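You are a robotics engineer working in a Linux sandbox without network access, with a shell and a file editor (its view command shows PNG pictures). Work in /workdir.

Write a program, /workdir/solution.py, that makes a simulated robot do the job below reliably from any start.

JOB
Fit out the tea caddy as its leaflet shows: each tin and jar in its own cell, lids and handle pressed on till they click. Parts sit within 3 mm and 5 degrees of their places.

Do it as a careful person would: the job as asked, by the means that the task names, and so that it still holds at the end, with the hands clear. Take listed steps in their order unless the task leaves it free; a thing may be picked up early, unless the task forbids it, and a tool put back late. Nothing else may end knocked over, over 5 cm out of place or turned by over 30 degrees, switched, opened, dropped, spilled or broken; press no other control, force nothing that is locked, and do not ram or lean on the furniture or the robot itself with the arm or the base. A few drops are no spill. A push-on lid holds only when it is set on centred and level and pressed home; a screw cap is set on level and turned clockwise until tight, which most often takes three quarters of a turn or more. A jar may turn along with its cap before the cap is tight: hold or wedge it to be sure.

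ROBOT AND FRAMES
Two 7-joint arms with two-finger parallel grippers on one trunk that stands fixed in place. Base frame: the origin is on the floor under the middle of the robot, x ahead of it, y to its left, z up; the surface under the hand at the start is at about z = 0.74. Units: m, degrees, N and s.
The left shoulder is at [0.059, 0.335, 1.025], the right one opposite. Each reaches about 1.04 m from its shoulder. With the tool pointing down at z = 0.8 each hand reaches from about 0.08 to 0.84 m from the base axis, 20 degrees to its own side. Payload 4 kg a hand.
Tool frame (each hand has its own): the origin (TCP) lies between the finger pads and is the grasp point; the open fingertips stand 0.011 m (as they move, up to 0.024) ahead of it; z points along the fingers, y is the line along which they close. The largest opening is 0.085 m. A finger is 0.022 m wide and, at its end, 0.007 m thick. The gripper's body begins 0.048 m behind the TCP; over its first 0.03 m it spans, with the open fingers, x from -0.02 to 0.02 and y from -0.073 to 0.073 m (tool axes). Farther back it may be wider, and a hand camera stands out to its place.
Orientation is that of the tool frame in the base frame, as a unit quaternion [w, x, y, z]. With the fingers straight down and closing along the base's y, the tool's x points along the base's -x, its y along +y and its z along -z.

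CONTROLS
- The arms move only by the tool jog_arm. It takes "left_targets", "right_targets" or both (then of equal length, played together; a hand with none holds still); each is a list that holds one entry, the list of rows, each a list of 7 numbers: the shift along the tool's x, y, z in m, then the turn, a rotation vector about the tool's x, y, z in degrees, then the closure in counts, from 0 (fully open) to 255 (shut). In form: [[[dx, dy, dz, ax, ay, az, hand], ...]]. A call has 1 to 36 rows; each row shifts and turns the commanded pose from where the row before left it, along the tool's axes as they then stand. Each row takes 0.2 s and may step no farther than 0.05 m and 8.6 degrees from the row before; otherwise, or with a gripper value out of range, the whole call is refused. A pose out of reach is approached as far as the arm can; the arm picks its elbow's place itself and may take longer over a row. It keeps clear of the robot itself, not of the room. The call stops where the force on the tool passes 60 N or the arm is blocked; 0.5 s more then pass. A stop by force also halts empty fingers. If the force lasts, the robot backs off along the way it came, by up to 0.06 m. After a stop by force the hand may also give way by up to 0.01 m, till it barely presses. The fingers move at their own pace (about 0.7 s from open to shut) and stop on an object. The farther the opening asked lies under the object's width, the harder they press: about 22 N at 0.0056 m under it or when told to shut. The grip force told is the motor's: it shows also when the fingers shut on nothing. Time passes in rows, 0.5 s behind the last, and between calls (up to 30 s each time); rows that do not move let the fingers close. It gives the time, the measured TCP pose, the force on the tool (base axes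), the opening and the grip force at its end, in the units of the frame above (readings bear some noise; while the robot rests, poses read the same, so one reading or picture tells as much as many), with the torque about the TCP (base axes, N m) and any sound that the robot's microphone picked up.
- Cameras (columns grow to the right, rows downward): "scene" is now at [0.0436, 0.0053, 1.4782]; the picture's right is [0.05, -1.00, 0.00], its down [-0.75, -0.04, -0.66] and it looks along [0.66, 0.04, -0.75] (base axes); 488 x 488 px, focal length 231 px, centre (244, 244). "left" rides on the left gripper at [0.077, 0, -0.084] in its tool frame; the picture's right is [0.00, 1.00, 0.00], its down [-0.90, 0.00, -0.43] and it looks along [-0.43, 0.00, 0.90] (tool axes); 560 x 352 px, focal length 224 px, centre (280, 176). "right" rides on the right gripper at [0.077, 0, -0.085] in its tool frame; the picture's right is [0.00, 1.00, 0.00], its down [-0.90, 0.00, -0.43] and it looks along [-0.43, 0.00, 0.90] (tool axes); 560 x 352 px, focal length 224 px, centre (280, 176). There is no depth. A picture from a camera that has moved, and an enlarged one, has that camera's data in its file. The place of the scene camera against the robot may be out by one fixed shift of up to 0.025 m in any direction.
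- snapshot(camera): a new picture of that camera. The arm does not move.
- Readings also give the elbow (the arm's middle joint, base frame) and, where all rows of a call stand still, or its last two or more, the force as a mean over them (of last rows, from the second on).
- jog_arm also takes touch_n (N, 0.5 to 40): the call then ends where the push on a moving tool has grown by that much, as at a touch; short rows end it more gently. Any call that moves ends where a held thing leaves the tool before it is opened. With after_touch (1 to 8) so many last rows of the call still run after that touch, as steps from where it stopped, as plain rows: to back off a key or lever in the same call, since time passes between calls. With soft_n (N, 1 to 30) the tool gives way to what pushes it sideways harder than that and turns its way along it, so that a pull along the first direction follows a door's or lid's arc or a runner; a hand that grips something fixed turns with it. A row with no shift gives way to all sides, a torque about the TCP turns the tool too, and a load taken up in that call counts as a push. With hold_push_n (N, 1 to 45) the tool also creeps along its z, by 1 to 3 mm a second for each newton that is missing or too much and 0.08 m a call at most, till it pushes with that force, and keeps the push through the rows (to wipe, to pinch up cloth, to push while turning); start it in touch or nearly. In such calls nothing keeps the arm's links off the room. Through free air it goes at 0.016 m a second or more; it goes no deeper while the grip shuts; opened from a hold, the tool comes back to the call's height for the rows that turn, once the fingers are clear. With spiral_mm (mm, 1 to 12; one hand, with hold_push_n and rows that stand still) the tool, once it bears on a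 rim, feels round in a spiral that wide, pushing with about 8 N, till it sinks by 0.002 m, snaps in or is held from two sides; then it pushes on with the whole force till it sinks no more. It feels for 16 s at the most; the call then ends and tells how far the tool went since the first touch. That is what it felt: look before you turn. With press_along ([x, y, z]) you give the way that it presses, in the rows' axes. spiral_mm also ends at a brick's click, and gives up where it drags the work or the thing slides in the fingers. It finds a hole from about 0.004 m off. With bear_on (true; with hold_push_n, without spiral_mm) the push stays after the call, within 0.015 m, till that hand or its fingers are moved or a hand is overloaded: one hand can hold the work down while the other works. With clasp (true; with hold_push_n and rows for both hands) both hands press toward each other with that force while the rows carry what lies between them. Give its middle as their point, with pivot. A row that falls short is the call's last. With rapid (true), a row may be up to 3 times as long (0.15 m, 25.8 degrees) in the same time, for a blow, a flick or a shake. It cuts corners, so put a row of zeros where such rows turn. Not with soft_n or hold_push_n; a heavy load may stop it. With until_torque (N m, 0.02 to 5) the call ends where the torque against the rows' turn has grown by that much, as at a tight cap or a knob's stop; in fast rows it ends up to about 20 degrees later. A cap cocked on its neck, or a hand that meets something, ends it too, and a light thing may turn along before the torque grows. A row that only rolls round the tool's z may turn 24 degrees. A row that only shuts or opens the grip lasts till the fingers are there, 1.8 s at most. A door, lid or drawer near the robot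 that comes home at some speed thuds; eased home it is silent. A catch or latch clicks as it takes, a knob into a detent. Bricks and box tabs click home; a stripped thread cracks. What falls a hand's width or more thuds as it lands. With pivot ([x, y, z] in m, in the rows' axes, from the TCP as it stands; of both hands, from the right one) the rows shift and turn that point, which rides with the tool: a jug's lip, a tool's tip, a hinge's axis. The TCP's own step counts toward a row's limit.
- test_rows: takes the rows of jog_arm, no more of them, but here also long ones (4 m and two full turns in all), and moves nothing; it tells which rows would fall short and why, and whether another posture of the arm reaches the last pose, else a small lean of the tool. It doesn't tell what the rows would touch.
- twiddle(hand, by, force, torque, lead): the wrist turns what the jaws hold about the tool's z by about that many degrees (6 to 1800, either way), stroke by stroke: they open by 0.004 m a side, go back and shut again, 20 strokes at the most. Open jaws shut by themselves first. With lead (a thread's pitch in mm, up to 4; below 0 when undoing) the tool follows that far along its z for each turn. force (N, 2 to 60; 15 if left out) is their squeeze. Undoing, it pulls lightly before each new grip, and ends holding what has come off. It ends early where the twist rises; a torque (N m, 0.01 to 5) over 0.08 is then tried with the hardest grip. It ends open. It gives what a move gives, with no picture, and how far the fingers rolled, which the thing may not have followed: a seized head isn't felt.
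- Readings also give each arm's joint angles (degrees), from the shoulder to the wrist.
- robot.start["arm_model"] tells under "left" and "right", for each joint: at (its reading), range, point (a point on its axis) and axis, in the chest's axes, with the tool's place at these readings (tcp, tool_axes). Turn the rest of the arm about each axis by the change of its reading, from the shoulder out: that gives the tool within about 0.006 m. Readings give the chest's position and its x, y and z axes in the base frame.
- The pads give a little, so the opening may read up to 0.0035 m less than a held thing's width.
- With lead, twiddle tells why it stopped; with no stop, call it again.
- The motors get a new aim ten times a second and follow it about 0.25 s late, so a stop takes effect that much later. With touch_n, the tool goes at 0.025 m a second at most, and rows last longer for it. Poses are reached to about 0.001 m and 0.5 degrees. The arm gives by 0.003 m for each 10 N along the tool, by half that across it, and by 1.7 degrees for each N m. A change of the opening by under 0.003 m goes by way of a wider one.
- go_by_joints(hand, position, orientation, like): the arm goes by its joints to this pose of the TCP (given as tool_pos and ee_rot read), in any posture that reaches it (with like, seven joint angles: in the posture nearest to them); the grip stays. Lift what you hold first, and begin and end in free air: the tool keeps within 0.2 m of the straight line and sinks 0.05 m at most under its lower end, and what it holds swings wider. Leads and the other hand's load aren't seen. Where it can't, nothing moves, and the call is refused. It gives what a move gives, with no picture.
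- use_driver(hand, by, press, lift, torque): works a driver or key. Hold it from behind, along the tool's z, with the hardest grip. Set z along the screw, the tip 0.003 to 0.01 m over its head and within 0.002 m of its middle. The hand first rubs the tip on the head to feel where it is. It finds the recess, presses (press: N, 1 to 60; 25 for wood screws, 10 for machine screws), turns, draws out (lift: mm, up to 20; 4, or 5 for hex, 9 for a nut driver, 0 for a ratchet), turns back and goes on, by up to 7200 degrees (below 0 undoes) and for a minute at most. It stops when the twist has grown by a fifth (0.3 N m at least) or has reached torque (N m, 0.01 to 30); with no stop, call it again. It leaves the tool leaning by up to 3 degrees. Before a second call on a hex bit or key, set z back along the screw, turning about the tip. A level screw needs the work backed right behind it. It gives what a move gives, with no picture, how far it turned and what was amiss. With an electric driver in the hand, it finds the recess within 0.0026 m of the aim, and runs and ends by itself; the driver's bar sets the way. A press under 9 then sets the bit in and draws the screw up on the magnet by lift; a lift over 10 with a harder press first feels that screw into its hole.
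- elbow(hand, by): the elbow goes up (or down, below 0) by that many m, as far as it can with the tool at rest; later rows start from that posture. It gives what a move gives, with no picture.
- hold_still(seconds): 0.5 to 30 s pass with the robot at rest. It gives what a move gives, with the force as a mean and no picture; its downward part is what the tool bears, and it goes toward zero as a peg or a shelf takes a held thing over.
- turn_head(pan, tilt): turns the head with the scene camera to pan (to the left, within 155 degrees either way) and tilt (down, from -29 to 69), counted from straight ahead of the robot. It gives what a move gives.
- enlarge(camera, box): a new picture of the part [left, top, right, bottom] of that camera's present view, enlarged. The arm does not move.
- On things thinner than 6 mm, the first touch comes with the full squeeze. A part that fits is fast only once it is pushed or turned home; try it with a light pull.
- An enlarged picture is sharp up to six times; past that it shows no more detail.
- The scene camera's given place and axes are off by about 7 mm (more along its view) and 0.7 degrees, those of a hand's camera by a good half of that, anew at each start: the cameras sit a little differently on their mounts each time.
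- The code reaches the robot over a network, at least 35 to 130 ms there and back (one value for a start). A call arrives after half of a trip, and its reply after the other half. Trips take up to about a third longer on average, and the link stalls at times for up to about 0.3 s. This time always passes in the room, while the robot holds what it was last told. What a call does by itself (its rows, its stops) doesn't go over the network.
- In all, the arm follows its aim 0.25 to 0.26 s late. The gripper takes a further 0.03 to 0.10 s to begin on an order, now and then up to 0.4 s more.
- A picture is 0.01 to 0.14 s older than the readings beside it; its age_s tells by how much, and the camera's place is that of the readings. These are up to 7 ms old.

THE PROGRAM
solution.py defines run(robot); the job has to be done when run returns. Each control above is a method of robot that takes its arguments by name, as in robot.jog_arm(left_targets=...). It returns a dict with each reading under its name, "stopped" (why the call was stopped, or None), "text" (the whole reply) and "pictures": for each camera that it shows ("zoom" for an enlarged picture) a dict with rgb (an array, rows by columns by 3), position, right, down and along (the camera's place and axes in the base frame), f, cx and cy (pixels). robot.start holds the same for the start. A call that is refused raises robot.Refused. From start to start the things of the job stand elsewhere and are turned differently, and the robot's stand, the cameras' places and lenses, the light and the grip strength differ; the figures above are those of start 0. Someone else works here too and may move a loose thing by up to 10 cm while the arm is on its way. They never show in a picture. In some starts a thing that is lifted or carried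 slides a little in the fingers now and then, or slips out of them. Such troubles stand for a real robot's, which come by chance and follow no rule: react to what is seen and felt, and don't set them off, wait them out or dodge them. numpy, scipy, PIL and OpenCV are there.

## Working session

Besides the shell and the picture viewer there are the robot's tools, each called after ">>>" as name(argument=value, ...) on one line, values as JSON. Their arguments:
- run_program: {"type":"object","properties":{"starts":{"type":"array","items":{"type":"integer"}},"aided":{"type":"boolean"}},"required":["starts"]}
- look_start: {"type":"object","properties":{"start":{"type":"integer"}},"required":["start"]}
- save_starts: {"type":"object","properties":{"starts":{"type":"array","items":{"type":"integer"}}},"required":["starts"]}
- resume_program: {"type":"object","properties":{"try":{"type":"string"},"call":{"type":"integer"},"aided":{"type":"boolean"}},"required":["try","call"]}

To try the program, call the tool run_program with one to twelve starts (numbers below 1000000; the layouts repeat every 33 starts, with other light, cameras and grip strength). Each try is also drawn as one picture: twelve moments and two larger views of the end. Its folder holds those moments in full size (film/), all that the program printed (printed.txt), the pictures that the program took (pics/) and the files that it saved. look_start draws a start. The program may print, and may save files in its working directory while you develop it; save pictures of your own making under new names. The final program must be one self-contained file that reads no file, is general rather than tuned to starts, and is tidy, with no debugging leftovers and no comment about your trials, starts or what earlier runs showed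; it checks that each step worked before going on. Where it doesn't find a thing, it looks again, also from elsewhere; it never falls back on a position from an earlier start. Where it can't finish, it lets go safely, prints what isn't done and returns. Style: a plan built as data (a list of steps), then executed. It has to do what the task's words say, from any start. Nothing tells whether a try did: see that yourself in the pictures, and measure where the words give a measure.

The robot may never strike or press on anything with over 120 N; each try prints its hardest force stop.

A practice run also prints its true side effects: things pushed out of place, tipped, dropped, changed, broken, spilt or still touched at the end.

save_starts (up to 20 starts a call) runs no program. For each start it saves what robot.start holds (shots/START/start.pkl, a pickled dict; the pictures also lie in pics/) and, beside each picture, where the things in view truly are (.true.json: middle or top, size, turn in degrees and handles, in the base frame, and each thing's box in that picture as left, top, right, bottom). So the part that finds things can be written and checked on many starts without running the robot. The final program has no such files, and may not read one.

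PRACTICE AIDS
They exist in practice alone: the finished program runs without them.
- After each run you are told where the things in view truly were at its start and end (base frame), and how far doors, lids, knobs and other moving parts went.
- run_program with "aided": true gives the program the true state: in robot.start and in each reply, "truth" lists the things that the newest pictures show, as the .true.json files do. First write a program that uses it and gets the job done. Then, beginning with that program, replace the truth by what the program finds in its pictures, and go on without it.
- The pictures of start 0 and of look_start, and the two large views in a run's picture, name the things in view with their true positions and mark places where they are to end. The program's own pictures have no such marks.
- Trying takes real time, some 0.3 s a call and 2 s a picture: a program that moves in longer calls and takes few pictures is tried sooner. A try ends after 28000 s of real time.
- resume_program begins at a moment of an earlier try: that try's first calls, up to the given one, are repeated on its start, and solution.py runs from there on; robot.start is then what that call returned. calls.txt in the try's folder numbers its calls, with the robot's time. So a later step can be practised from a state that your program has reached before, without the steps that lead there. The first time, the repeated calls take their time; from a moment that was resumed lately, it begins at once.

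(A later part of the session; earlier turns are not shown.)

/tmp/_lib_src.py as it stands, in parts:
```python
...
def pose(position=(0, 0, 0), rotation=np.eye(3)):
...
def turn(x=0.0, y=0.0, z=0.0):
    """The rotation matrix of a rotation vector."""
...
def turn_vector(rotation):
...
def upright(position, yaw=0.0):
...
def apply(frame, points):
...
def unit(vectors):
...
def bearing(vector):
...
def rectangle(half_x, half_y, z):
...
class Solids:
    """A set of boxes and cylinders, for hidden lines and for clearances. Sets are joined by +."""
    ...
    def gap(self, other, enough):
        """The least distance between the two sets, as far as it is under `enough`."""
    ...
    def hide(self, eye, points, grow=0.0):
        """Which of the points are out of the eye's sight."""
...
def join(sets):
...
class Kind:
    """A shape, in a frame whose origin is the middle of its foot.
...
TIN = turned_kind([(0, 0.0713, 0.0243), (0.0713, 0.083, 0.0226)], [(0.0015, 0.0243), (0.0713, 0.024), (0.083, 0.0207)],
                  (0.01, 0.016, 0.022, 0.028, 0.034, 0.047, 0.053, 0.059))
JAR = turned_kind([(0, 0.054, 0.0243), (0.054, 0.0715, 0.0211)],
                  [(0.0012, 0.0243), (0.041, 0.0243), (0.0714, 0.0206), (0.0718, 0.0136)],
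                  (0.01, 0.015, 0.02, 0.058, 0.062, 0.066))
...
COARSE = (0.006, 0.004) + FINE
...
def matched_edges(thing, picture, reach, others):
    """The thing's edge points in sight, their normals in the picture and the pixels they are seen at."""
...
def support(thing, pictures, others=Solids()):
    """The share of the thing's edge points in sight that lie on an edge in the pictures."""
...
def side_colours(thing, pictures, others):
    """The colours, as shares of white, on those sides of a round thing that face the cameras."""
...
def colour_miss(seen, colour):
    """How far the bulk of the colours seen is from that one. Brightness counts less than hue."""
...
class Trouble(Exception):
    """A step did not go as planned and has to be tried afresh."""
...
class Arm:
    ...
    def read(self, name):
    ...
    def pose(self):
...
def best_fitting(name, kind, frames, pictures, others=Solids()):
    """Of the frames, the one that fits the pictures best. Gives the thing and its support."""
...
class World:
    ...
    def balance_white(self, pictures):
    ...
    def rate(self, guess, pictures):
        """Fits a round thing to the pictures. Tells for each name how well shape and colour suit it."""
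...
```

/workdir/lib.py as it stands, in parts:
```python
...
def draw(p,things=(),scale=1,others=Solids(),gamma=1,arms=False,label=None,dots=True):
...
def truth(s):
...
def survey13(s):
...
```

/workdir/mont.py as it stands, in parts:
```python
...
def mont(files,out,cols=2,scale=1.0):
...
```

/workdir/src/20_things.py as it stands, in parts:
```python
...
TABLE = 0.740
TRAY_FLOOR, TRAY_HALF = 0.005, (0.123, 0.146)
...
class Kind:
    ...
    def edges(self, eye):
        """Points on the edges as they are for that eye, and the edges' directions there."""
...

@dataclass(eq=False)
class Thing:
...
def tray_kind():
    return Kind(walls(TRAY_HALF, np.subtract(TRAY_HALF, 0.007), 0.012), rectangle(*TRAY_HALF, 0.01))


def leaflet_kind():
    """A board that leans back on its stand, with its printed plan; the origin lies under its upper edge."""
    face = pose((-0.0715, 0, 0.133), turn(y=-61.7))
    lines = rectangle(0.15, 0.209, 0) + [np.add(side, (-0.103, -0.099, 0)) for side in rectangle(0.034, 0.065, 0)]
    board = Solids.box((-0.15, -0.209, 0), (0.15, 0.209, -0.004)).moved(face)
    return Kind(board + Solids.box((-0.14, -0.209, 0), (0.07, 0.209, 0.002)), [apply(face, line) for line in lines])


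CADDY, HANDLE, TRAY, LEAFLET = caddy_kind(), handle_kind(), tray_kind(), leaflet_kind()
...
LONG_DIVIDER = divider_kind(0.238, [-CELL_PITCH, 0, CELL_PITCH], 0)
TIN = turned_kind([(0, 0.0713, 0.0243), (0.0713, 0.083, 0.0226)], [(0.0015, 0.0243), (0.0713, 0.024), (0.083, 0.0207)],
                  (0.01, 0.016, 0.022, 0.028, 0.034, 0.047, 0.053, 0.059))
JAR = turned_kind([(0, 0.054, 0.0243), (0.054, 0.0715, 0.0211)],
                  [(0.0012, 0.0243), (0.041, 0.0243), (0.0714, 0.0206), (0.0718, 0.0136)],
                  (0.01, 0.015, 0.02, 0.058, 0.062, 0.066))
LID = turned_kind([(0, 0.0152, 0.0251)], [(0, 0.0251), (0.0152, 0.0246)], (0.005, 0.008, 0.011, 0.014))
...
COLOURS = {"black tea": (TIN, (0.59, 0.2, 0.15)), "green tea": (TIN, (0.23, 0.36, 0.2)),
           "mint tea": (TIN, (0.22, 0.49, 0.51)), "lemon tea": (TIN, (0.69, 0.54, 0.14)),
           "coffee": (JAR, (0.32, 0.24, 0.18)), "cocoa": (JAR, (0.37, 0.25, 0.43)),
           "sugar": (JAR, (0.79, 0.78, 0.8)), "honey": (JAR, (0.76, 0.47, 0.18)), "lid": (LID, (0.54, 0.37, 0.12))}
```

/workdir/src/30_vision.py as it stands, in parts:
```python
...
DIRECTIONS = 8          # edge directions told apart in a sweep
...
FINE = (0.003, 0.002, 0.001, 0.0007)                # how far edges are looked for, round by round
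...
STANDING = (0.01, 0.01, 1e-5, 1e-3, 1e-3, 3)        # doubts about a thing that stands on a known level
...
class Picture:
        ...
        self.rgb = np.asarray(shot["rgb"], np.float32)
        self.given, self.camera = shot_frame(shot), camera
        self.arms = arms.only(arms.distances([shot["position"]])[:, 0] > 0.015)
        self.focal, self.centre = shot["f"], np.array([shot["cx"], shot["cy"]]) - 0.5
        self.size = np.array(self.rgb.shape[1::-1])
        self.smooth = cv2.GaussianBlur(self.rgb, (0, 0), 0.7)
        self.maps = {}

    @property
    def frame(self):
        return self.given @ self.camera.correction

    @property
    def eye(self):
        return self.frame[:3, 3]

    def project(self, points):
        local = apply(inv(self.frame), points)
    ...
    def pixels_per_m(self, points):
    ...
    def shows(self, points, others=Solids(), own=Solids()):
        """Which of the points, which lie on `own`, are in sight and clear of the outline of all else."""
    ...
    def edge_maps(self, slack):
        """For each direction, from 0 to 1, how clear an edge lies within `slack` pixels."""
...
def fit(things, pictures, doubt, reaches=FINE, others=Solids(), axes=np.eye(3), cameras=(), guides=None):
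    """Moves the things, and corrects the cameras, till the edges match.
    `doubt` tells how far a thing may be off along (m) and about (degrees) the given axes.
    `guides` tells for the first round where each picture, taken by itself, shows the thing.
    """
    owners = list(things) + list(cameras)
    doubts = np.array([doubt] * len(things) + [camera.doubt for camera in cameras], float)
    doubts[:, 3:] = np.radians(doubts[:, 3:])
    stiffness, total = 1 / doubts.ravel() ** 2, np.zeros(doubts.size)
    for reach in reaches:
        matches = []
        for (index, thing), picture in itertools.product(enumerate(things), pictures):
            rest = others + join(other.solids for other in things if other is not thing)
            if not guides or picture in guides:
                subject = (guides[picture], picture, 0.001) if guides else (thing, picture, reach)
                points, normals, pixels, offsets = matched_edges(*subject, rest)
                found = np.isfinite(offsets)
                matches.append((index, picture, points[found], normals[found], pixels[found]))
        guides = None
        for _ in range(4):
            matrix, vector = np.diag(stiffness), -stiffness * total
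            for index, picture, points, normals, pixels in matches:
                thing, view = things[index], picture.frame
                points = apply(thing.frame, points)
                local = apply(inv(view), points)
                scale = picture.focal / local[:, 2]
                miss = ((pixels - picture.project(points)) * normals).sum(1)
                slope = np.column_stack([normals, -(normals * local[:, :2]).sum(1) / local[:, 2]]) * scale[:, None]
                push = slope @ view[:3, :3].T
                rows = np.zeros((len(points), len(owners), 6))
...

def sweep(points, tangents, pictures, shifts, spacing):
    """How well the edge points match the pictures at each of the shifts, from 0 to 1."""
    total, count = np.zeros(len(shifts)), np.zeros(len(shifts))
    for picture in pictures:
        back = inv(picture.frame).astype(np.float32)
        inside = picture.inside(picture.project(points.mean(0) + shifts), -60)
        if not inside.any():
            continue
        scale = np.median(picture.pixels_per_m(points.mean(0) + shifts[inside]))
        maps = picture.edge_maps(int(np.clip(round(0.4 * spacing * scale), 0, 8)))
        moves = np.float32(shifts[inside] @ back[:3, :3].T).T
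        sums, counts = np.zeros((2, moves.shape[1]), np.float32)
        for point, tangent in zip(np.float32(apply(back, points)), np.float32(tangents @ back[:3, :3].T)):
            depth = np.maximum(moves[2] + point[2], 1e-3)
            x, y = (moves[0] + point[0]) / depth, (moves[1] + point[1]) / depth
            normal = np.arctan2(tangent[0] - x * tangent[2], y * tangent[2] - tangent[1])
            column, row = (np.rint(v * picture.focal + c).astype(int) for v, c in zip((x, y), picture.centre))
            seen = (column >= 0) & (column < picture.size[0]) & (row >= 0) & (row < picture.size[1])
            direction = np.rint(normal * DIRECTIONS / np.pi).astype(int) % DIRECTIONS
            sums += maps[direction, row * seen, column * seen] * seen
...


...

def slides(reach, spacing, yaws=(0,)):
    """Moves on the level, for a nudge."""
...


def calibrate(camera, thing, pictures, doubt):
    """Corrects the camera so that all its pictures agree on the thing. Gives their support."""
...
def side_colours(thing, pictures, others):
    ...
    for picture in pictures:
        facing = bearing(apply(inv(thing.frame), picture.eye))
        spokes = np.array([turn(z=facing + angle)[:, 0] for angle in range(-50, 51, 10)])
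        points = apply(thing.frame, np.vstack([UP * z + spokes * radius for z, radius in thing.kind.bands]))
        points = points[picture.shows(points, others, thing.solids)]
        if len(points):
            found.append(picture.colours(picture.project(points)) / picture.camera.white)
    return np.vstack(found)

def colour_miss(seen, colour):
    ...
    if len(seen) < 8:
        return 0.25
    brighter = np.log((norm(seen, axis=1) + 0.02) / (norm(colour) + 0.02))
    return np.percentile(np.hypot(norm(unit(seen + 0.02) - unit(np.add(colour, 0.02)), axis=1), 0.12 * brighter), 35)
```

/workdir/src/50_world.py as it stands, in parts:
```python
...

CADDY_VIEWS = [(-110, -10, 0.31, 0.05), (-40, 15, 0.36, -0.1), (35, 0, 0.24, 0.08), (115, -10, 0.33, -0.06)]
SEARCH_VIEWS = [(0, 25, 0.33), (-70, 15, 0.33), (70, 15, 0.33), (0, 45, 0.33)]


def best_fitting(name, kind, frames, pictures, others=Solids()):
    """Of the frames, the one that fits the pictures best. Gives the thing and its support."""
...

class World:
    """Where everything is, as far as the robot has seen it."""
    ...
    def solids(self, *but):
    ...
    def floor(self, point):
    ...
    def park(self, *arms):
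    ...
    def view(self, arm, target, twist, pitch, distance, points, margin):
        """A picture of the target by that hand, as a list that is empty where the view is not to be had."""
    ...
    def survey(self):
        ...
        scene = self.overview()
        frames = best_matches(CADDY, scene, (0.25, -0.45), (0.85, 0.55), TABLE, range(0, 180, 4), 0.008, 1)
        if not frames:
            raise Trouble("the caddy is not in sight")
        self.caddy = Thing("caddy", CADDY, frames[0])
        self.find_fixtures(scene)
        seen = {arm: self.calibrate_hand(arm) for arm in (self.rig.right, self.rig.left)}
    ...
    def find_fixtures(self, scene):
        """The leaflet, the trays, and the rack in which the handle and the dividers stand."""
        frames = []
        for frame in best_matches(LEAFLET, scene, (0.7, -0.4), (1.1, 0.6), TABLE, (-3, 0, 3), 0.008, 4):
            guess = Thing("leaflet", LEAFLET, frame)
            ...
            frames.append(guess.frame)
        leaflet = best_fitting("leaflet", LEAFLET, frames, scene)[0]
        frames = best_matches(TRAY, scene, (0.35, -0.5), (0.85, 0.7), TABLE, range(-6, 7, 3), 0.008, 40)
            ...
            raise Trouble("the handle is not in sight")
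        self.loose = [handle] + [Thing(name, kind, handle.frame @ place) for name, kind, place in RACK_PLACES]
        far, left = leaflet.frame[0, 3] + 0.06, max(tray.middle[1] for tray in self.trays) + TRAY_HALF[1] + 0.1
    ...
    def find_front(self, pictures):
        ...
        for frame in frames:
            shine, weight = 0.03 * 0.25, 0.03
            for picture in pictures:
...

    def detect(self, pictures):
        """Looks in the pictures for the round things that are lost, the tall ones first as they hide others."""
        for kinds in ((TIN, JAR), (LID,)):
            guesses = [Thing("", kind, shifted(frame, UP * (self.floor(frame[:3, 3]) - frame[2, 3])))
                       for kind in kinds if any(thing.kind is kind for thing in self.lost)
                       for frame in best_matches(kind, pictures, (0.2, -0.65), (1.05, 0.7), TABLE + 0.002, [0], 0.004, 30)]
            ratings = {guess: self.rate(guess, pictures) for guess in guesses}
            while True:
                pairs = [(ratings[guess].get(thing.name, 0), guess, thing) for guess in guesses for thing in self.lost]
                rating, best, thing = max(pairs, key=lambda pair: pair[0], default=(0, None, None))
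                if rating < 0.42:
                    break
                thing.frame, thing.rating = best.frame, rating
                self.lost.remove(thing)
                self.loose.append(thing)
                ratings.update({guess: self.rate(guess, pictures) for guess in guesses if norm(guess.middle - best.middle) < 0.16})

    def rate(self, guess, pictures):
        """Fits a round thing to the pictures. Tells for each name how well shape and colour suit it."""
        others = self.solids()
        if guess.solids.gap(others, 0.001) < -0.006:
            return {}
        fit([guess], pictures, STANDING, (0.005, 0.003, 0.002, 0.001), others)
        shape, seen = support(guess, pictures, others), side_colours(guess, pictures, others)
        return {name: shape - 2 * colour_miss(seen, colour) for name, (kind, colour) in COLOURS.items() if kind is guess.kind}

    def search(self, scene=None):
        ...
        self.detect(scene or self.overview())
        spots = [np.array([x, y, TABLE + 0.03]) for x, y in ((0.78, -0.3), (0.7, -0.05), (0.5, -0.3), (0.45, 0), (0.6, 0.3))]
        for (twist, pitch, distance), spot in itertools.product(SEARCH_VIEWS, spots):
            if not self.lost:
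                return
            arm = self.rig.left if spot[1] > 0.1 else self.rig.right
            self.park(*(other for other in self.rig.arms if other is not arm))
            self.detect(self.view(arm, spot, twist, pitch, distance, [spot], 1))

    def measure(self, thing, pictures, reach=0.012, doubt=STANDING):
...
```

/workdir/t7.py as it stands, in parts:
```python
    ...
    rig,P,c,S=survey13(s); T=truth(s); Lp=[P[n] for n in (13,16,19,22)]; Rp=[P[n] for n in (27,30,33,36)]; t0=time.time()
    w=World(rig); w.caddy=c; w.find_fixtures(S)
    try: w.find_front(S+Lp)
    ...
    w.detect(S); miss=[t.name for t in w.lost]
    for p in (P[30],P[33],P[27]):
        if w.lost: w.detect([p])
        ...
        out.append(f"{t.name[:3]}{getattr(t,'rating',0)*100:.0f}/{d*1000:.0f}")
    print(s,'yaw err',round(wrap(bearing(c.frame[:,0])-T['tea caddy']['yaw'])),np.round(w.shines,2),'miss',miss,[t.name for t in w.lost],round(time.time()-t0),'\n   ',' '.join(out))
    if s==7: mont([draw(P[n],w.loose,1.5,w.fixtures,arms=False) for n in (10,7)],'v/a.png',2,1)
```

```bash
cd /workdir && python - <<'E'
s=open('src/30_vision.py').read()
a=s.index('def sweep('); b=s.index('def slides(')
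s=s[:a]+'''def sweep(sights, shifts, spacing):
    """How well edges, given as (picture, points, directions), match at each of the shifts, from 0 to 1."""
    total, count = np.zeros((2, len(shifts)))
    for picture, points, tangents in sights:
        back = inv(picture.frame)
        inside = picture.inside(picture.project(points.mean(0) + shifts), -60)
        if not inside.any():
            continue
        scale = np.median(picture.pixels_per_m(points.mean(0) + shifts[inside]))
        maps = picture.edge_maps(int(np.clip(round(0.4 * spacing * scale), 0, 8)))
        moves = np.float32(shifts[inside] @ back[:3, :3].T).T[:, None]
        place, along = (np.float32(local).T[:, :, None] for local in (apply(back, points), tangents @ back[:3, :3].T))
        depth = np.maximum(moves[2] + place[2], 1e-3)
        x, y = (moves[0] + place[0]) / depth, (moves[1] + place[1]) / depth
        normal = np.arctan2(along[0] - x * along[2], y * along[2] - along[1])
        column, row = (np.rint(v * picture.focal + c).astype(int) for v, c in zip((x, y), picture.centre.tolist()))
        seen = (column >= 0) & (column < picture.size[0]) & (row >= 0) & (row < picture.size[1])
        direction = np.rint(normal * (DIRECTIONS / np.pi)).astype(int) % DIRECTIONS
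        total[inside] += (maps[direction, row * seen, column * seen] * seen).sum(0)
        count[inside] += seen.sum(0)
    return total / np.maximum(count, 0.8 * max((len(points) for _, points, _ in sights), default=1))


def sights_of(thing, pictures, others=None):
    """The thing's edges in each picture. Without `others`, only the thing itself hides any."""
    sights = []
    for picture in pictures:
        eye = apply(inv(thing.frame), picture.eye)
        points, tangents = thing.kind.edges(eye)
        seen = np.flatnonzero(~thing.kind.solids.hide(eye, points, -0.0002))
        if others is not None:
            seen = seen[picture.shows(apply(thing.frame, points[seen]), others)]
        seen = seen[::len(seen) // 120 + 1]
        if len(seen) > 5:
            sights.append((picture, apply(thing.frame, points[seen]), tangents[seen] @ thing.frame[:3, :3].T))
    return sights


def grid(low, high, spacing):
    steps = [np.arange(a, b + 1e-9, spacing) for a, b in zip(low, high)]
    return np.stack(np.meshgrid(*steps, indexing="ij"), -1).reshape(-1, len(steps))


def best_matches(kind, pictures, low, high, floor, yaws, spacing, count):
    """The frames, between two corners and upright on the floor, where the kind's edges match best."""
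    block = grid((-15.5, -15.5, 0), (15.5, 15.5, 0), 1) * spacing
    first, last = np.add(low[:2], 15 * spacing), np.add(high[:2], 16 * spacing)
    places, scores = [], []
    for centre in grid((*first, floor), (*last, floor), 32 * spacing):
        near = [picture for picture in pictures if picture.inside(picture.project(centre + block[::11])).any()]
        places.append(centre + block)
        scores.append([sweep(sights_of(Thing("", kind, upright(centre, yaw)), near), block, spacing) for yaw in yaws])
    places, scores = np.vstack(places), np.hstack(scores)
    yaw_at, score = np.asarray(yaws)[scores.argmax(0)], scores.max(0)
    frames = []
    while len(frames) < count and score.max() > 0.25:
        best = score.argmax()
        frames.append(upright(places[best], yaw_at[best]))
        score[norm(places - places[best], axis=1) < 0.015] = 0
    return frames


def nudge(thing, pictures, moves, spacing, others=Solids()):
    """Gives the thing that one of the moves, each a shift after a turn about its middle, that matches best."""
    shifts, turns = moves
    start, middle, best = thing.frame, thing.middle, -1.0
    sights = sights_of(thing, pictures, others)
    for rotation in turns:
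        turned = [(picture, (points - middle) @ rotation.T + middle, tangents @ rotation.T) for picture, points, tangents in sights]
        score = sweep(turned, shifts, spacing) - 0.5 * norm(shifts, axis=1) - 0.001 * norm(turn_vector(rotation))
        if score.max() > best:
            best = score.max()
            thing.frame = pose(middle + shifts[score.argmax()], rotation) @ pose(-middle) @ start


'''+s[b:]
open('src/30_vision.py','w').write(s)
s=open('src/20_things.py').read()
a=s.index("    @property\n    def outline"); b=s.index("@dataclass(eq=False)")
s=s[:a].rstrip()+"\n\n\n"+s[b:]
s=s.replace("[(0.0015, 0.0243), (0.0713, 0.024), (0.083, 0.0207)]","[(0.0015, 0.0243), (0.0723, 0.0226), (0.083, 0.0207)]")
s=s.replace("[(0.0012, 0.0243), (0.041, 0.0243), (0.0714, 0.0206), (0.0718, 0.0136)]","[(0.0014, 0.0243), (0.0572, 0.0211), (0.0713, 0.0208), (0.0718, 0.0136)]")
open('src/20_things.py','w').write(s)
s=open('src/50_world.py').read()
a=s.index("        frames = []\n        for frame in best_matches(LEAFLET"); b=s.index("        leaflet = best_fitting")
s=s[:a]+"        frames = best_matches(LEAFLET, scene, (0.7, -0.4), (1.1, 0.6), TABLE, (-2, 0, 2), 0.005, 4)\n"+s[b:]
s=s.replace("0.03 * 0.25","0.03 * 0.33")
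open('src/50_world.py','w').write(s)
t=open('t7.py').read()
t=t.replace("w=World(rig); w.caddy=c; w.find_fixtures(S)","f=best_matches(CADDY, S, (0.25, -0.45), (0.85, 0.55), TABLE, range(0, 180, 4), 0.008, 1)[0]; t1=time.time(); w=World(rig); w.caddy=c; w.find_fixtures(S); t2=time.time(); lf=w.fixtures.frames[1][:2,3]-T['long divider']['centre'][:2]")
t=t.replace("round(time.time()-t0),","round(t1-t0),round(t2-t1),round(time.time()-t2),'caddy',round(norm((f-c.frame)[:3,3])*1000),'leaf',lf.round(3),")
t=t.replace("for p in (P[30],P[33],P[27]):","for p in ():")
open('t7.py','w').write(t)
E
(python t7.py 1 3 4 7 9 13 > /tmp/o1 2>&1 &  python t7.py 16 20 22 26 29 30 > /tmp/o2 2>&1; wait); cat /tmp/o1 /tmp/o2 | sed 's/lon0.*sho0\/[0-9]* //'
```

```text
1 yaw err 0 [0.6  0.05] miss [] [] 6 4 14 caddy 4 leaf [ 0.179 -0.316] 
    hon86/1 coc84/1 min80/1 lem74/1 cof76/1 sug69/1 gre69/2 bla62/1 lid88/1 lid79/2 lid75/106 lid74/1
3 yaw err -1 [ 0.6  -0.02] miss [] [] 6 5 13 caddy 4 leaf [ 0.179 -0.317] 
    hon88/2 coc86/1 lem80/2 bla74/1 cof73/1 min75/2 gre65/1 sug46/7 lid88/1 lid87/1 lid80/3 lid78/206
4 yaw err 0 [0.29 0.11] miss ['sugar', 'lid'] ['sugar', 'lid'] 6 5 12 caddy 3 leaf [ 0.179 -0.316] 
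    coc88/1 hon85/0 cof83/1 gre75/1 bla73/1 lem72/1 min72/1 lid89/1 lid84/1 lid71/1
7 yaw err 0 [0.33 1.01] miss [] [] 6 5 11 caddy 4 leaf [ 0.179 -0.317] 
    coc90/1 hon79/1 bla74/2 cof73/1 min69/1 gre66/6 sug67/6 lem65/2 lid80/2 lid76/86 lid75/7 lid75/7
9 yaw err -1 [0.31 0.1 ] miss [] [] 6 5 12 caddy 3 leaf [ 0.192 -0.319] 
    coc92/1 cof78/2 hon72/2 min82/2 sug71/2 lem69/2 bla62/3 gre65/3 lid90/3 lid89/1 lid78/213 lid75/2
13 yaw err 0 [0.23 0.91] miss [] [] 6 4 12 caddy 2 leaf [ 0.18  -0.314] 
    coc87/2 hon82/2 gre78/2 cof76/2 min74/2 bla73/2 lem72/1 sug61/2 lid88/1 lid86/132 lid79/2 lid78/2
16 yaw err -1 [0.23 0.67] miss ['green tea'] ['green tea'] 6 5 10 caddy 3 leaf [ 0.18  -0.317] 
    coc82/2 hon74/4 bla74/3 cof71/4 min70/5 sug68/0 lem67/4 lid86/1 lid86/141 lid82/3 lid78/3
20 yaw err 0 [0.1  0.58] miss [] [] 6 5 13 caddy 3 leaf [ 0.185 -0.319] 
    coc84/1 hon83/1 bla75/1 min72/1 cof71/1 sug64/1 lem75/1 gre63/1 lid84/2 lid79/218 lid77/2 lid73/1
22 yaw err -1 [0.21 1.08] miss [] [] 6 5 12 caddy 3 leaf [ 0.179 -0.316] 
    coc89/0 hon87/0 gre80/1 bla77/1 lem75/2 min72/1 sug72/1 cof71/0 lid91/1 lid92/136 lid85/1 lid76/0
26 yaw err 0 [0.07 0.66] miss [] [] 6 5 10 caddy 5 leaf [ 0.179 -0.315] 
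    coc88/1 hon82/2 cof81/1 min80/2 gre78/1 lem75/1 bla63/2 sug51/9 lid87/226 lid83/2 lid79/2 lid77/1
29 yaw err 0 [0.21 0.94] miss [] [] 6 5 14 caddy 3 leaf [ 0.179 -0.316] 
    coc89/2 hon84/1 min82/1 gre76/1 bla75/1 cof71/1 sug69/1 lem61/1 lid87/1 lid85/130 lid84/1 lid78/1
30 yaw err -1 [0.69 0.09] miss ['green tea'] ['green tea'] 6 5 12 caddy 1 leaf [ 0.178 -0.316] 
    hon86/2 min82/1 coc81/1 lem74/2 cof71/1 bla54/1 sug47/355 lid91/0 lid89/1 lid87/228 lid81/2
```

```bash
cd /workdir && cat > t8.py <<'E'
from lib import *
ims=[]
for s in (7,9,20):
    rig,P,c,S=survey13(s); w=World(rig); w.caddy=c; w.find_fixtures(S); print([t.frame[:2,3].round(3) for t in w.trays])
    for f in best_matches(LEAFLET, S, (0.7, -0.4), (1.1, 0.6), TABLE, (-2, 0, 2), 0.005, 4):
        t,q=best_fitting('',LEAFLET,[f],S); print('  ',f[:2,3],bearing(f[:,0]),t.frame[:2,3],round(bearing(t.frame[:,0]),1),round(q,2))
for s,ns in ((4,(8,)),(16,(8,)),(30,(8,))):
    rig,P,c,S=survey13(s); ims+=[draw(P[n]) for n in ns]
mont(ims,'v/a.png',3,.9)
E
python t8.py
```

```text
[array([0.633, 0.407]), array([0.633, 0.073])]
   [0.9125 0.0925] 0.0 [0.9128 0.0925] -0.1 0.55
   [ 0.9125 -0.0175] -2.0 [ 0.9106 -0.0163] -1.0 0.41
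   [0.9125 0.1275] 0.0 [0.9129 0.1273] -0.1 0.44
   [0.9125 0.1075] 2.0 [0.9123 0.1047] 1.1 0.32
[array([0.689, 0.407]), array([ 0.683, -0.219])]
   [0.9625 0.0925] 0.0 [0.9627 0.0923] -0.1 0.53
   [0.9775 0.0925] 2.0 [0.9764 0.0911] 0.3 0.63
   [0.9625 0.1275] 0.0 [0.9639 0.1273] 0.1 0.4
   [0.9625 0.1475] 0.0 [0.9629 0.1494] -0.3 0.35
[array([ 0.637, -0.218]), array([0.637, 0.409])]
   [0.9175 0.0925] -2.0 [0.9189 0.0903] -1.9 0.47
   [0.9075 0.1075] 2.0 [0.9091 0.1055] 0.5 0.44
   [0.9125 0.1275] 0.0 [0.9125 0.1291] -0.0 0.44
   [0.9125 0.0775] -2.0 [0.9126 0.0789] -1.2 0.38
```

View /workdir/v/a.png

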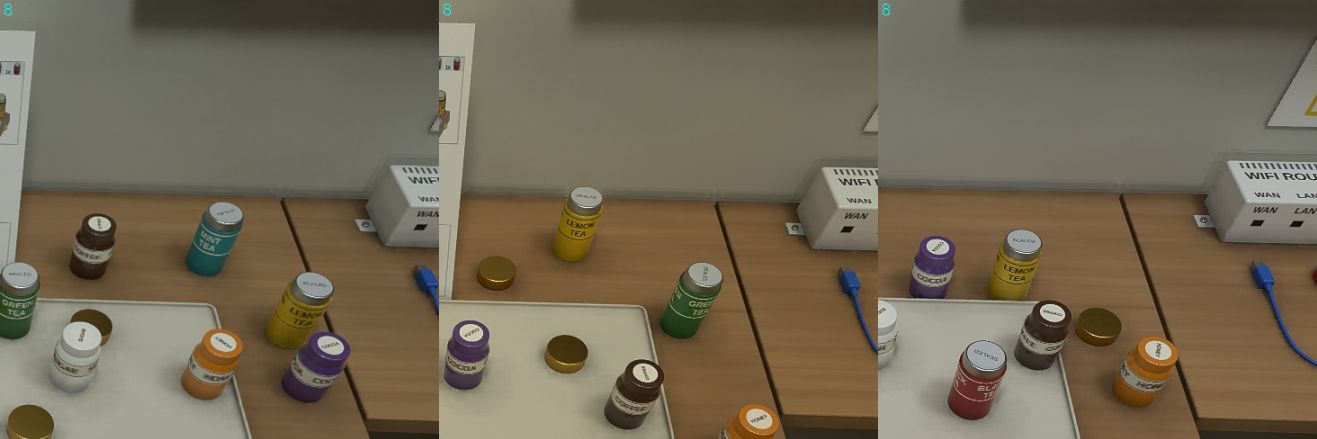

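```bash
cd /workdir && cat > t8.py <<'E'
from lib import *
for s,nm,k in ((4,'sugar jar',JAR),(16,'green tea tin',TIN),(30,'green tea tin',TIN),(30,'sugar jar',JAR),(3,'sugar jar',JAR),(26,'sugar jar',JAR)):
    rig,P,c,S=survey13(s); w=World(rig); w.caddy=c; w.find_fixtures(S); w.balance_white(S); v=truth(s)[nm]; X=np.array([*v['centre'][:2],v['foot_top_z'][0]])
    fr=best_matches(k,S,(0.2, -0.65), (1.05, 0.7), TABLE + 0.002, [0], 0.004, 150); d=[norm((f[:3,3]-X)[:2]) for f in fr]; i=int(np.argmin(d))
    g=Thing('',k,upright(X)); r=w.rate(g,S); print(s,nm,'rank',i,round(d[i],3),{a:round(b,2) for a,b in r.items()},round(support(g,S,w.solids()),2),(g.frame[:3,3]-X).round(3))
for s in (3,26,30,9):
    rig,P,c,S=survey13(s); v=truth(s)['long divider']['centre']; f=upright([v[0]+.214,v[1]-.316,.74]); out=[]
    for line in LEAFLET.fixed:
        k=Kind(LEAFLET.solids); k.fixed=[line]; o=[]
        for p in S:
            pts,nr,px,off=matched_edges(Thing('',k,f),p,.008,Solids()); o+=list(off*np.sign(nr.sum(1))/p.pixels_per_m(apply(f,pts))*1000)
        out.append(np.nanmedian(o))
    print(s,np.round(out,1))
E
python t8.py
```

```text
4 sugar jar rank 15 0.006 {'coffee': np.float64(0.2), 'cocoa': np.float64(0.29), 'sugar': np.float64(0.7), 'honey': np.float64(-0.19)} 0.73 [-0.  0.  0.]
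16 green tea tin rank 39 0.007 {'black tea': np.float64(-0.43), 'green tea': np.float64(0.72), 'mint tea': np.float64(0.16), 'lemon tea': np.float64(0.0)} 0.82 [-0.005  0.001 -0.   ]
30 green tea tin rank 2 0.005 {'black tea': np.float64(-0.23), 'green tea': np.float64(0.62), 'mint tea': np.float64(0.0), 'lemon tea': np.float64(0.15)} 0.8 [-0.001  0.    -0.   ]
30 sugar jar rank 13 0.007 {'coffee': np.float64(0.2), 'cocoa': np.float64(0.29), 'sugar': np.float64(0.7), 'honey': np.float64(-0.2)} 0.72 [-0.001  0.    -0.   ]
3 sugar jar rank 3 0.005 {'coffee': np.float64(0.28), 'cocoa': np.float64(0.27), 'sugar': np.float64(0.59), 'honey': np.float64(-0.14)} 0.68 [-0.001  0.001 -0.   ]
26 sugar jar rank 4 0.008 {'coffee': np.float64(0.33), 'cocoa': np.float64(0.35), 'sugar': np.float64(0.73), 'honey': np.float64(-0.08)} 0.77 [ 0.001  0.001 -0.   ]
3 [-1.1 -0.   0.9 -1.5  0.9  2.4  1.9  1.1]
26 [-1.8 -0.  -0.8 -1.2 -0.8  2.3 -0.   0.9]
30 [-1.6  0.4  0.3 -1.3  0.   2.7  1.1  1.3]
9 [-0.7  0.3  1.6 -1.2  1.4  2.9  2.3  1.6]
```

```bash
cd /workdir && python - <<'E'
s=open('src/20_things.py').read()
s=s.replace("rectangle(0.15, 0.209, 0) + [np.add(side, (-0.103, -0.099, 0)) for side in rectangle(0.034, 0.065, 0)]","rectangle(0.1505, 0.21, 0) + [np.add(side, (-0.1052, -0.1, 0)) for side in rectangle(0.0348, 0.0654, 0)]")
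s=s.replace("(-0.15, -0.209, 0), (0.15, 0.209, -0.004)","(-0.15, -0.21, 0), (0.15, 0.21, -0.004)").replace("(-0.14, -0.209, 0), (0.07, 0.209, 0.002)","(-0.14, -0.21, 0), (0.07, 0.21, 0.002)")
open('src/20_things.py','w').write(s)
s=open('src/30_vision.py').read()
s=s.replace('''def best_matches(kind, pictures, low, high, floor, yaws, spacing, count):
    """The frames, between two corners and upright on the floor, where the kind's edges match best."""''','''def matches(kind, pictures, low, high, floor, yaws, spacing):
    """The frames, between two corners and upright on the floor, where the kind's edges match; the best first."""''')
s=s.replace('''    frames = []
    while len(frames) < count and score.max() > 0.25:
        best = score.argmax()
        frames.append(upright(places[best], yaw_at[best]))
        score[norm(places - places[best], axis=1) < 0.015] = 0
    return frames
''','''    places, yaw_at, score = (values[score > 0.25] for values in (places, yaw_at, score))
    while score.any():
        best = score.argmax()
        yield upright(places[best], yaw_at[best])
        score[norm(places - places[best], axis=1) < 0.015] = 0
''')
s=s.replace("        matches = []\n","        pairings = []\n").replace("matches.append((index","pairings.append((index").replace("pixels in matches:","pixels in pairings:")
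open('src/30_vision.py','w').write(s)
s=open('src/50_world.py').read()
a=s.index("def best_fitting"); b=s.index("class World")
s=s[:a]+'''def best_fitting(name, kind, frames, pictures, count):
    """Of the first frames, the one where that kind fits the pictures best, or None where none fits."""
    guesses = [Thing(name, kind, frame) for frame in itertools.islice(frames, count)]
    for guess in guesses:
        nudge(guess, pictures, slides(0.009, 0.003, (-2, 0, 2)), 0.003)
        fit([guess], pictures, STANDING)
    supports = [support(guess, pictures) for guess in guesses]
    return guesses[np.argmax(supports)] if max(supports, default=0) > 0.45 else None


'''+s[b:]
s=s.replace('''        frames = best_matches(CADDY, scene, (0.25, -0.45), (0.85, 0.55), TABLE, range(0, 180, 4), 0.008, 1)
        if not frames:
            raise Trouble("the caddy is not in sight")
        self.caddy = Thing("caddy", CADDY, frames[0])
''','''        frame = next(matches(CADDY, scene, (0.3, -0.3), (0.8, 0.45), TABLE, range(0, 180, 4), 0.008), None)
        if frame is None:
            raise Trouble("the caddy is not in sight")
        self.caddy = Thing("caddy", CADDY, frame)
''')
a=s.index("        frames = best_matches(LEAFLET"); b=s.index("        self.loose = [handle]")
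s=s[:a]+'''        frames = matches(LEAFLET, scene, (0.75, -0.3), (1.05, 0.5), TABLE, (-2, 0, 2), 0.005)
        leaflet = best_fitting("leaflet", LEAFLET, frames, scene, 6)
        frames = matches(TRAY, scene, (0.35, -0.5), (0.85, 0.7), TABLE, range(-6, 7, 3), 0.008)
        frames = list(itertools.islice(frames, 80))
        first = best_fitting("tray", TRAY, frames, scene, 6)
        apart = [frame for frame in frames if first and norm((frame - first.frame)[:3, 3]) > 0.3]
        self.trays = [first, best_fitting("tray", TRAY, apart, scene, 10)]
        if not leaflet or not all(self.trays):
            raise Trouble("the leaflet or a tray is not in sight")
        frames = [next(matches(HANDLE, scene, tray.middle - 0.125, tray.middle + 0.125, TABLE + TRAY_FLOOR, (87, 90, 93), 0.004),
                       tray.frame) for tray in self.trays]
        handle = best_fitting("handle", HANDLE, frames, scene, 2)
        if not handle:
            raise Trouble("the handle is not in sight")
'''+s[b:]
a=s.index("    def detect("); b=s.index("    def rate(")
s=s[:a]+'''    def detect(self, pictures):
        """Looks in the pictures for the round things that are lost, the tall ones first as they hide others."""
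        for kinds in ((TIN, JAR), (LID,)):
            guesses = [guess for kind in kinds if any(thing.kind is kind for thing in self.lost)
                       for guess in itertools.islice(self.guesses(kind, pictures), 36)]
            ratings = {guess: self.rate(guess, pictures) for guess in guesses}
            while True:
                pairs = [(ratings[guess].get(thing.name, 0), guess, thing) for guess in guesses for thing in self.lost]
                rating, best, thing = max(pairs, key=lambda pair: pair[0], default=(0, None, None))
                if rating < SURE:
                    break
                thing.frame, thing.rating = best.frame, rating
                self.lost.remove(thing)
                self.loose.append(thing)
                ratings.update({guess: self.rate(guess, pictures) for guess in guesses if norm(guess.middle - best.middle) < 0.16})

    def guesses(self, kind, pictures):
        """Free places in sight where a round thing of that kind may stand."""
        others = self.solids()
        for frame in itertools.islice(matches(kind, pictures, (0.25, -0.62), (1.0, 0.62), TABLE + 0.002, [0], 0.004), 200):
            guess = Thing("", kind, upright((*frame[:2, 3], self.floor(frame[:3, 3]))))
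            if guess.solids.gap(others, 0.001) > -0.01 and sights_of(guess, pictures, others):
                nudge(guess, pictures, slides(0.01, 0.002), 0.002, others)
                yield guess

'''+s[b:]
s=s.replace("fit([guess], pictures, STANDING, (0.005, 0.003, 0.002, 0.001), others)","fit([guess], pictures, STANDING, FINE[:3], others)")
s=s.replace("CADDY_VIEWS = ","SURE = 0.55             # the rating from which a round thing counts as found\nCADDY_VIEWS = ")
s=s.replace('''        for (twist, pitch, distance), spot in itertools.product(SEARCH_VIEWS, spots):
            if not self.lost:
                return
            arm = self.rig.left if spot[1] > 0.1 else self.rig.right
            self.park(*(other for other in self.rig.arms if other is not arm))
            self.detect(self.view(arm, spot, twist, pitch, distance, [spot], 1))
''','''        for views, arm in itertools.product(SEARCH_VIEWS, (self.rig.right, self.rig.left)):
            if self.lost:
                self.park()
                spots = [np.array([x, y * arm.sign, TABLE + 0.03]) for x, y in SEARCH_SPOTS]
                self.detect([picture for spot, view in zip(spots, views) for picture in self.view(arm, spot, *view, [spot], 1)])
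''')
s=s.replace('''        spots = [np.array([x, y, TABLE + 0.03]) for x, y in ((0.78, -0.3), (0.7, -0.05), (0.5, -0.3), (0.45, 0), (0.6, 0.3))]
''','')
s=s.replace('''SEARCH_VIEWS = [(0, 25, 0.33), (-70, 15, 0.33), (70, 15, 0.33), (0, 45, 0.33)]
''','''SEARCH_SPOTS = [(0.5, 0.3), (0.8, 0.33), (0.72, 0.05), (0.52, 0.05)]
SEARCH_VIEWS = [[(-60, 10, 0.33), (-20, 35, 0.33), (20, 30, 0.33), (60, 10, 0.33)],
                [(70, 0, 0.28), (40, 25, 0.28), (-40, 25, 0.28), (-70, 0, 0.28)]]
''')
open('src/50_world.py','w').write(s)
t=open('t7.py').read()
t=t.replace("f=best_matches(CADDY, S, (0.25, -0.45), (0.85, 0.55), TABLE, range(0, 180, 4), 0.008, 1)[0]","f=next(matches(CADDY, S, (0.3, -0.3), (0.8, 0.45), TABLE, range(0, 180, 4), 0.008))")
t=t.replace("    for p in ():\n        if w.lost: w.detect([p])\n","    if w.lost: calibrate(rig.right.camera,replace(c),Rp,(.002,.002,1e-5,1e-3,1e-3,.3)); w.detect(Rp)\n")
open('t7.py','w').write(t)
E
(python t7.py 1 3 4 7 9 13 > /tmp/o1 2>&1 &  python t7.py 16 20 22 26 29 30 > /tmp/o2 2>&1; wait); cat /tmp/o1 /tmp/o2 | sed 's/lon0.*sho0\/[0-9]* //'
```

```text
1 yaw err 0 [0.6  0.05] miss [] [] 4 4 17 caddy 1 leaf [ 0.18  -0.316] 
    hon85/1 coc83/1 min80/1 lem72/1 cof76/1 gre69/2 sug66/1 bla61/1 lid89/1 lid79/2 lid76/106 lid72/1
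3 yaw err -1 [ 0.6  -0.02] miss [] [] 3 4 13 caddy 3 leaf [ 0.18  -0.316] 
    hon88/2 coc86/1 lem79/2 bla74/1 min71/2 cof70/1 gre64/1 sug59/2 lid88/1 lid87/1 lid80/3 lid78/206
4 yaw err 0 [0.29 0.11] miss [] [] 3 4 17 caddy 3 leaf [ 0.18  -0.315] 
    coc88/1 hon85/0 cof83/1 lem73/1 gre72/1 min72/1 bla71/1 sug70/0 lid90/1 lid84/1 lid71/1 lid68/172
7 yaw err 0 [0.33 1.01] miss ['sugar'] ['sugar'] 4 4 16 caddy 4 leaf [ 0.18  -0.317] 
    coc90/1 hon79/1 bla74/2 cof72/1 min69/1 gre67/6 lem65/2 lid80/2 lid76/86 lid75/7 lid74/7
9 yaw err -1 [0.31 0.1 ] miss [] [] 3 4 13 caddy 2 leaf [ 0.179 -0.317] 
    coc92/1 min85/2 hon87/2 cof78/2 lem68/2 sug70/2 bla62/3 gre65/3 lid90/3 lid89/1 lid78/213 lid74/2
Traceback (most recent call last):
  File "/workdir/t7.py", line 6, in <module>
    f=next(matches(CADDY, S, (0.3, -0.3), (0.8, 0.45), TABLE, range(0, 180, 4), 0.008)); t1=time.time(); w=World(rig); w.caddy=c; w.find_fixtures(S); t2=time.time(); lf=w.fixtures.frames[1][:2,3]-T['long divider']['centre'][:2]
                                                                                                                                  ~~~~~~~~~~~~~~~^^^
  File "/tmp/_lib_src.py", line 924, in find_fixtures
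    raise Trouble("the handle is not in sight")
lib.Trouble: the handle is not in sight
16 yaw err -1 [0.23 0.67] miss [] [] 4 5 12 caddy 4 leaf [ 0.18  -0.316] 
    coc81/2 hon76/4 cof71/3 gre71/5 sug69/0 min68/5 lem67/4 bla65/2 lid86/1 lid86/141 lid82/3 lid79/3
20 yaw err 0 [0.1  0.58] miss [] [] 4 4 14 caddy 6 leaf [ 0.179 -0.315] 
    coc84/1 hon83/1 bla74/1 min72/1 cof70/1 sug68/1 lem76/2 gre62/1 lid84/2 lid80/218 lid77/2 lid73/1
22 yaw err -1 [0.21 1.08] miss [] [] 4 4 14 caddy 4 leaf [ 0.18  -0.316] 
    coc89/0 hon88/0 gre78/1 bla77/1 lem75/2 min73/1 cof70/0 sug68/1 lid91/1 lid89/136 lid85/1 lid75/0
26 yaw err 0 [0.07 0.66] miss [] [] 4 4 11 caddy 2 leaf [ 0.18  -0.314] 
    coc88/1 hon84/2 cof81/1 min79/2 gre78/1 lem75/1 sug70/2 bla61/2 lid87/226 lid83/2 lid79/2 lid77/1
29 yaw err 0 [0.21 0.94] miss [] [] 4 4 16 caddy 4 leaf [ 0.18  -0.315] 
    coc89/2 hon84/1 min83/1 gre76/1 bla75/1 cof71/1 sug71/1 lem59/1 lid87/1 lid86/130 lid84/1 lid78/1
30 yaw err -1 [0.69 0.09] miss ['black tea'] ['black tea'] 3 4 16 caddy 3 leaf [ 0.179 -0.315] 
    hon84/2 coc83/1 min81/1 lem74/2 cof70/1 gre68/1 sug67/1 lid91/0 lid90/1 lid87/228 lid81/2
```

```bash
cd /workdir && sed -i 's/np.subtract(TRAY_HALF, 0.007), 0.012), rectangle(\*TRAY_HALF, 0.01))/np.subtract(TRAY_HALF, 0.007), 0.011), rectangle(*TRAY_HALF, 0.011))/' src/20_things.py && sed -i 's/shape - 2 \* colour_miss(seen, colour) for/shape - 2 * max(colour_miss(seen, colour) - 0.06, 0) for/; s/^SURE = 0.55/SURE = 0.58/' src/50_world.py && cat > t8.py <<'E'
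from lib import *
for s in map(int,sys.argv[1:]):
    rig,P,c,S=survey13(s); T=truth(s); Rp=[P[n] for n in (27,30,33,36)]; w=World(rig); w.caddy=c; w.find_fixtures(S); w.balance_white(S)
    w.lost=[Thing(name,kind,None) for name,(kind,_) in COLOURS.items() for _ in range(4 if kind is LID else 1)]
    w.detect(S); m1=[t.name for t in w.lost]; rounds=w.loose[5:]
    q=calibrate(rig.right.camera,replace(c),Rp,(.002,.002,1e-5,1e-3,1e-3,.3)); fit(rounds,Rp,STANDING,COARSE,cameras=[rig.right.camera]); w.balance_white(Rp)
    out=[]
    for t in rounds:
        w.loose.remove(t); r=w.rate(replace(t),Rp); o=w.solids(); out.append(f"{t.name[:3]}{support(t,Rp,o)*100:.0f}/{colour_miss(side_colours(t,Rp,o),COLOURS[t.name][1])*100:.0f}"); w.loose.append(t)
    w.lost+=rounds; w.loose=w.loose[:5]; old={t:t.middle for t in rounds}; w.detect(Rp)
    print(s,m1,round(q,2),rig.right.camera.white.round(),' '.join(out),'\n   hand-only miss',[t.name for t in w.lost],'wrong',[t.name for t in w.loose[5:] if min(norm(t.middle-m) for u,m in old.items() if u.name==t.name)>.01])
E
(python t8.py 1 3 4 7 9 13 > /tmp/o1 2>&1 &  python t8.py 16 20 22 26 29 30 > /tmp/o2 2>&1; wait); cat /tmp/o1 /tmp/o2
```

```text
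1 [] 0.94 [181. 175. 159.] hon87/6 min84/5 coc84/5 lem73/13 cof79/6 gre72/7 bla78/36 sug63/4 lid77/5 lid89/5 lid78/13 lid78/16 
   hand-only miss ['lemon tea', 'black tea'] wrong []
3 [] 0.9 [182. 171. 148.] hon83/10 coc79/4 lem65/19 bla66/11 cof67/11 min77/11 gre68/10 sug63/5 lid75/7 lid82/10 lid86/6 lid96/10 
   hand-only miss ['lemon tea', 'black tea', 'coffee'] wrong []
4 [] 0.9 [157. 166. 153.] hon81/10 coc84/5 cof79/4 lem72/6 gre71/14 min72/7 bla84/10 sug59/2 lid83/7 lid65/7 lid79/17 lid72/23 
   hand-only miss ['green tea', 'lid', 'lid'] wrong []
7 [] 0.9 [160. 153. 129.] coc87/8 hon86/7 bla83/10 cof86/5 gre76/10 min96/15 lem74/7 sug61/3 lid90/11 lid94/7 lid75/12 lid86/10 
   hand-only miss [] wrong []
9 [] 0.88 [239. 229. 200.] coc85/4 min80/11 hon74/12 cof86/4 lem81/10 bla73/18 gre73/8 sug61/2 lid92/6 lid80/6 lid71/15 lid73/14 
   hand-only miss ['black tea', 'sugar', 'lid'] wrong []
Traceback (most recent call last):
  File "/workdir/t8.py", line 3, in <module>
    rig,P,c,S=survey13(s); T=truth(s); Rp=[P[n] for n in (27,30,33,36)]; w=World(rig); w.caddy=c; w.find_fixtures(S); w.balance_white(S)
                                                                                                  ~~~~~~~~~~~~~~~^^^
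  File "/tmp/_lib_src.py", line 924, in find_fixtures
    raise Trouble("the handle is not in sight")
lib.Trouble: the handle is not in sight
16 [] 0.91 [195. 173. 138.] coc82/10 hon52/24 cof82/8 gre61/12 lem64/7 min78/16 bla86/11 sug70/2 lid77/5 lid79/9 lid83/5 lid60/12 
   hand-only miss ['green tea', 'mint tea', 'lid'] wrong []
20 [] 0.88 [170. 160. 139.] hon80/10 coc86/4 bla72/6 cof81/10 min67/4 gre80/15 lem75/24 sug59/3 lid74/9 lid87/7 lid80/12 lid83/14 
   hand-only miss ['green tea', 'lemon tea'] wrong []
22 [] 0.89 [155. 148. 124.] hon82/5 coc87/6 gre51/11 min51/9 lem72/7 bla71/20 cof80/7 sug40/2 lid71/8 lid72/7 lid54/30 lid44/21 
   hand-only miss ['green tea', 'mint tea', 'black tea', 'lid', 'lid'] wrong ['sugar']
26 [] 0.9 [196. 180. 152.] hon89/6 coc84/5 gre77/8 cof76/5 min87/19 lem79/6 bla80/25 sug62/9 lid82/5 lid78/5 lid82/8 lid78/11 
   hand-only miss ['black tea'] wrong []
29 ['lid'] 0.86 [181. 173. 155.] hon88/9 coc89/7 min75/14 gre83/10 bla77/6 cof84/6 sug66/4 lem79/22 lid81/6 lid71/6 lid87/15 
   hand-only miss ['mint tea', 'lemon tea', 'lid', 'lid'] wrong []
30 [] 0.85 [174. 170. 152.] hon76/6 coc77/14 min76/15 lem63/5 cof64/10 gre86/17 sug60/1 bla82/24 lid75/5 lid71/6 lid66/6 lid90/8 
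   hand-only miss ['cocoa', 'mint tea', 'coffee', 'black tea'] wrong ['sugar']
```

```bash
cd /workdir && python - <<'E'
s=open('src/30_vision.py').read()
s=s.replace('''        facing = bearing(apply(inv(thing.frame), picture.eye))
        spokes = np.array([turn(z=facing + angle)[:, 0] for angle in range(-50, 51, 10)])
''','''        eye = apply(inv(thing.frame), picture.eye)
        spokes = np.array([turn(z=bearing(eye) + angle)[:, 0] for angle in range(-50, 51, 10)])
''').replace('''        if len(points):
            found.append(picture.colours''','''        if len(points) and unit(eye)[2] < 0.9:
            found.append(picture.colours''').replace("        return 0.25\n","        return 0.1\n")
open('src/30_vision.py','w').write(s)
s=open('src/50_world.py').read()
s=s.replace('''                pairs = [(ratings[guess].get(thing.name, 0), guess, thing) for guess in guesses for thing in self.lost]
''','''                pairs = [(ratings[guess].get(thing.name, 0), guess, thing) for guess in guesses for thing in self.lost]
                pairs = [(rating, guess, thing) for rating, guess, thing in pairs
                         if all(rating > ratings[guess].get(other.name, 0) + 0.04 for other in self.lost if other.name != thing.name)]
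''')
s=s.replace("shape - 2 * max(colour_miss(seen, colour) - 0.06, 0)","shape + 0.06 - 1.3 * colour_miss(seen, colour)")
open('src/50_world.py','w').write(s)
E
cat > t9.py <<'E'
from lib import *
rig,P,c,S=survey13(13)
fr=list(itertools.islice(matches(TRAY, S, (0.35, -0.5), (0.85, 0.7), TABLE, range(-6, 7, 3), 0.008),80)); print([f[:2,3].round(2).tolist() for f in fr[:12]])
t=best_fitting('',TRAY,fr,S,6); print(t.frame[:2,3],support(t,S)); ap=[f for f in fr if norm((f-t.frame)[:3,3])>.3];print([f[:2,3].round(2).tolist() for f in ap[:12]]); t=best_fitting('',TRAY,ap,S,10); print(t.frame[:2,3],support(t,S))
m=np.array([.632,.408,.745])
for f in itertools.islice(matches(HANDLE,S,m-.125,m+.125,TABLE+TRAY_FLOOR,(87,90,93),.004),3):
    t=best_fitting('',HANDLE,[f],S,1); print(f[:2,3],t and (t.frame[:2,3],support(t,S)))
E
python t9.py; (python t8.py 1 3 4 9 > /tmp/o1 2>&1 &  python t8.py 16 22 29 30 > /tmp/o2 2>&1; wait); cat /tmp/o1 /tmp/o2
```

```text
[[0.63, 0.41], [0.63, 0.12], [0.63, -0.22], [0.65, 0.12], [0.63, 0.07], [0.65, 0.08], [0.62, 0.41], [0.65, 0.41], [0.59, 0.41], [0.63, -0.18], [0.79, 0.11], [0.79, 0.08]]
[ 0.6381 -0.2195] 0.9283276450511946
[[0.63, 0.41], [0.63, 0.12], [0.65, 0.12], [0.62, 0.41], [0.65, 0.41], [0.59, 0.41], [0.79, 0.11], [0.79, 0.08], [0.67, 0.12], [0.55, 0.12], [0.6, 0.41], [0.63, 0.09]]
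[0.6329 0.1167] 0.8839285714285714
[0.741 0.409] (array([0.7382, 0.409 ]), np.float64(0.7412935323383084))
[0.757 0.417] (array([0.7459, 0.409 ]), np.float64(0.5488721804511278))
[0.725 0.401] (array([0.7344, 0.4073]), np.float64(0.5503685503685504))
1 [] 0.94 [181. 175. 159.] hon88/5 coc84/3 min84/5 lem74/7 cof79/7 gre72/6 bla77/12 sug55/4 lid77/5 lid90/5 lid78/11 lid77/16 
   hand-only miss [] wrong []
3 [] 0.9 [182. 171. 148.] hon84/3 coc80/4 lem65/6 bla66/10 cof67/9 min77/2 gre66/7 sug59/5 lid82/6 lid75/4 lid86/5 lid96/7 
   hand-only miss [] wrong []
4 [] 0.9 [157. 166. 153.] coc85/5 hon79/8 cof78/5 lem73/5 gre72/9 min72/5 bla83/10 sug60/2 lid84/5 lid63/6 lid79/15 lid72/10 
   hand-only miss [] wrong []
9 [] 0.88 [239. 229. 200.] coc85/2 min80/9 hon75/9 cof86/5 lem81/8 sug62/1 bla73/15 gre74/6 lid91/6 lid81/4 lid69/13 lid74/12 
   hand-only miss [] wrong []
16 [] 0.91 [195. 173. 138.] coc82/8 hon53/10 cof82/7 gre61/8 lem65/8 min77/6 sug69/1 bla86/10 lid77/5 lid78/7 lid82/7 lid59/10 
   hand-only miss ['green tea', 'lid'] wrong []
22 [] 0.89 [155. 148. 124.] coc87/6 hon83/6 gre51/7 min51/6 bla71/4 lem71/6 cof80/7 sug42/2 lid71/5 lid72/4 lid54/10 lid43/25 
   hand-only miss ['green tea', 'mint tea', 'sugar', 'lid', 'lid'] wrong []
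29 ['lid'] 0.86 [181. 173. 155.] coc89/7 hon88/6 min72/8 gre84/8 bla77/4 cof82/6 sug66/5 lem79/11 lid82/7 lid87/13 lid72/4 
   hand-only miss ['sugar', 'lid', 'lid'] wrong []
30 [] 0.85 [174. 170. 152.] hon76/5 coc77/10 min76/6 lem63/4 cof64/8 gre86/14 sug60/1 bla82/25 lid75/4 lid71/4 lid66/6 lid90/4 
   hand-only miss ['cocoa', 'coffee', 'black tea'] wrong []
```

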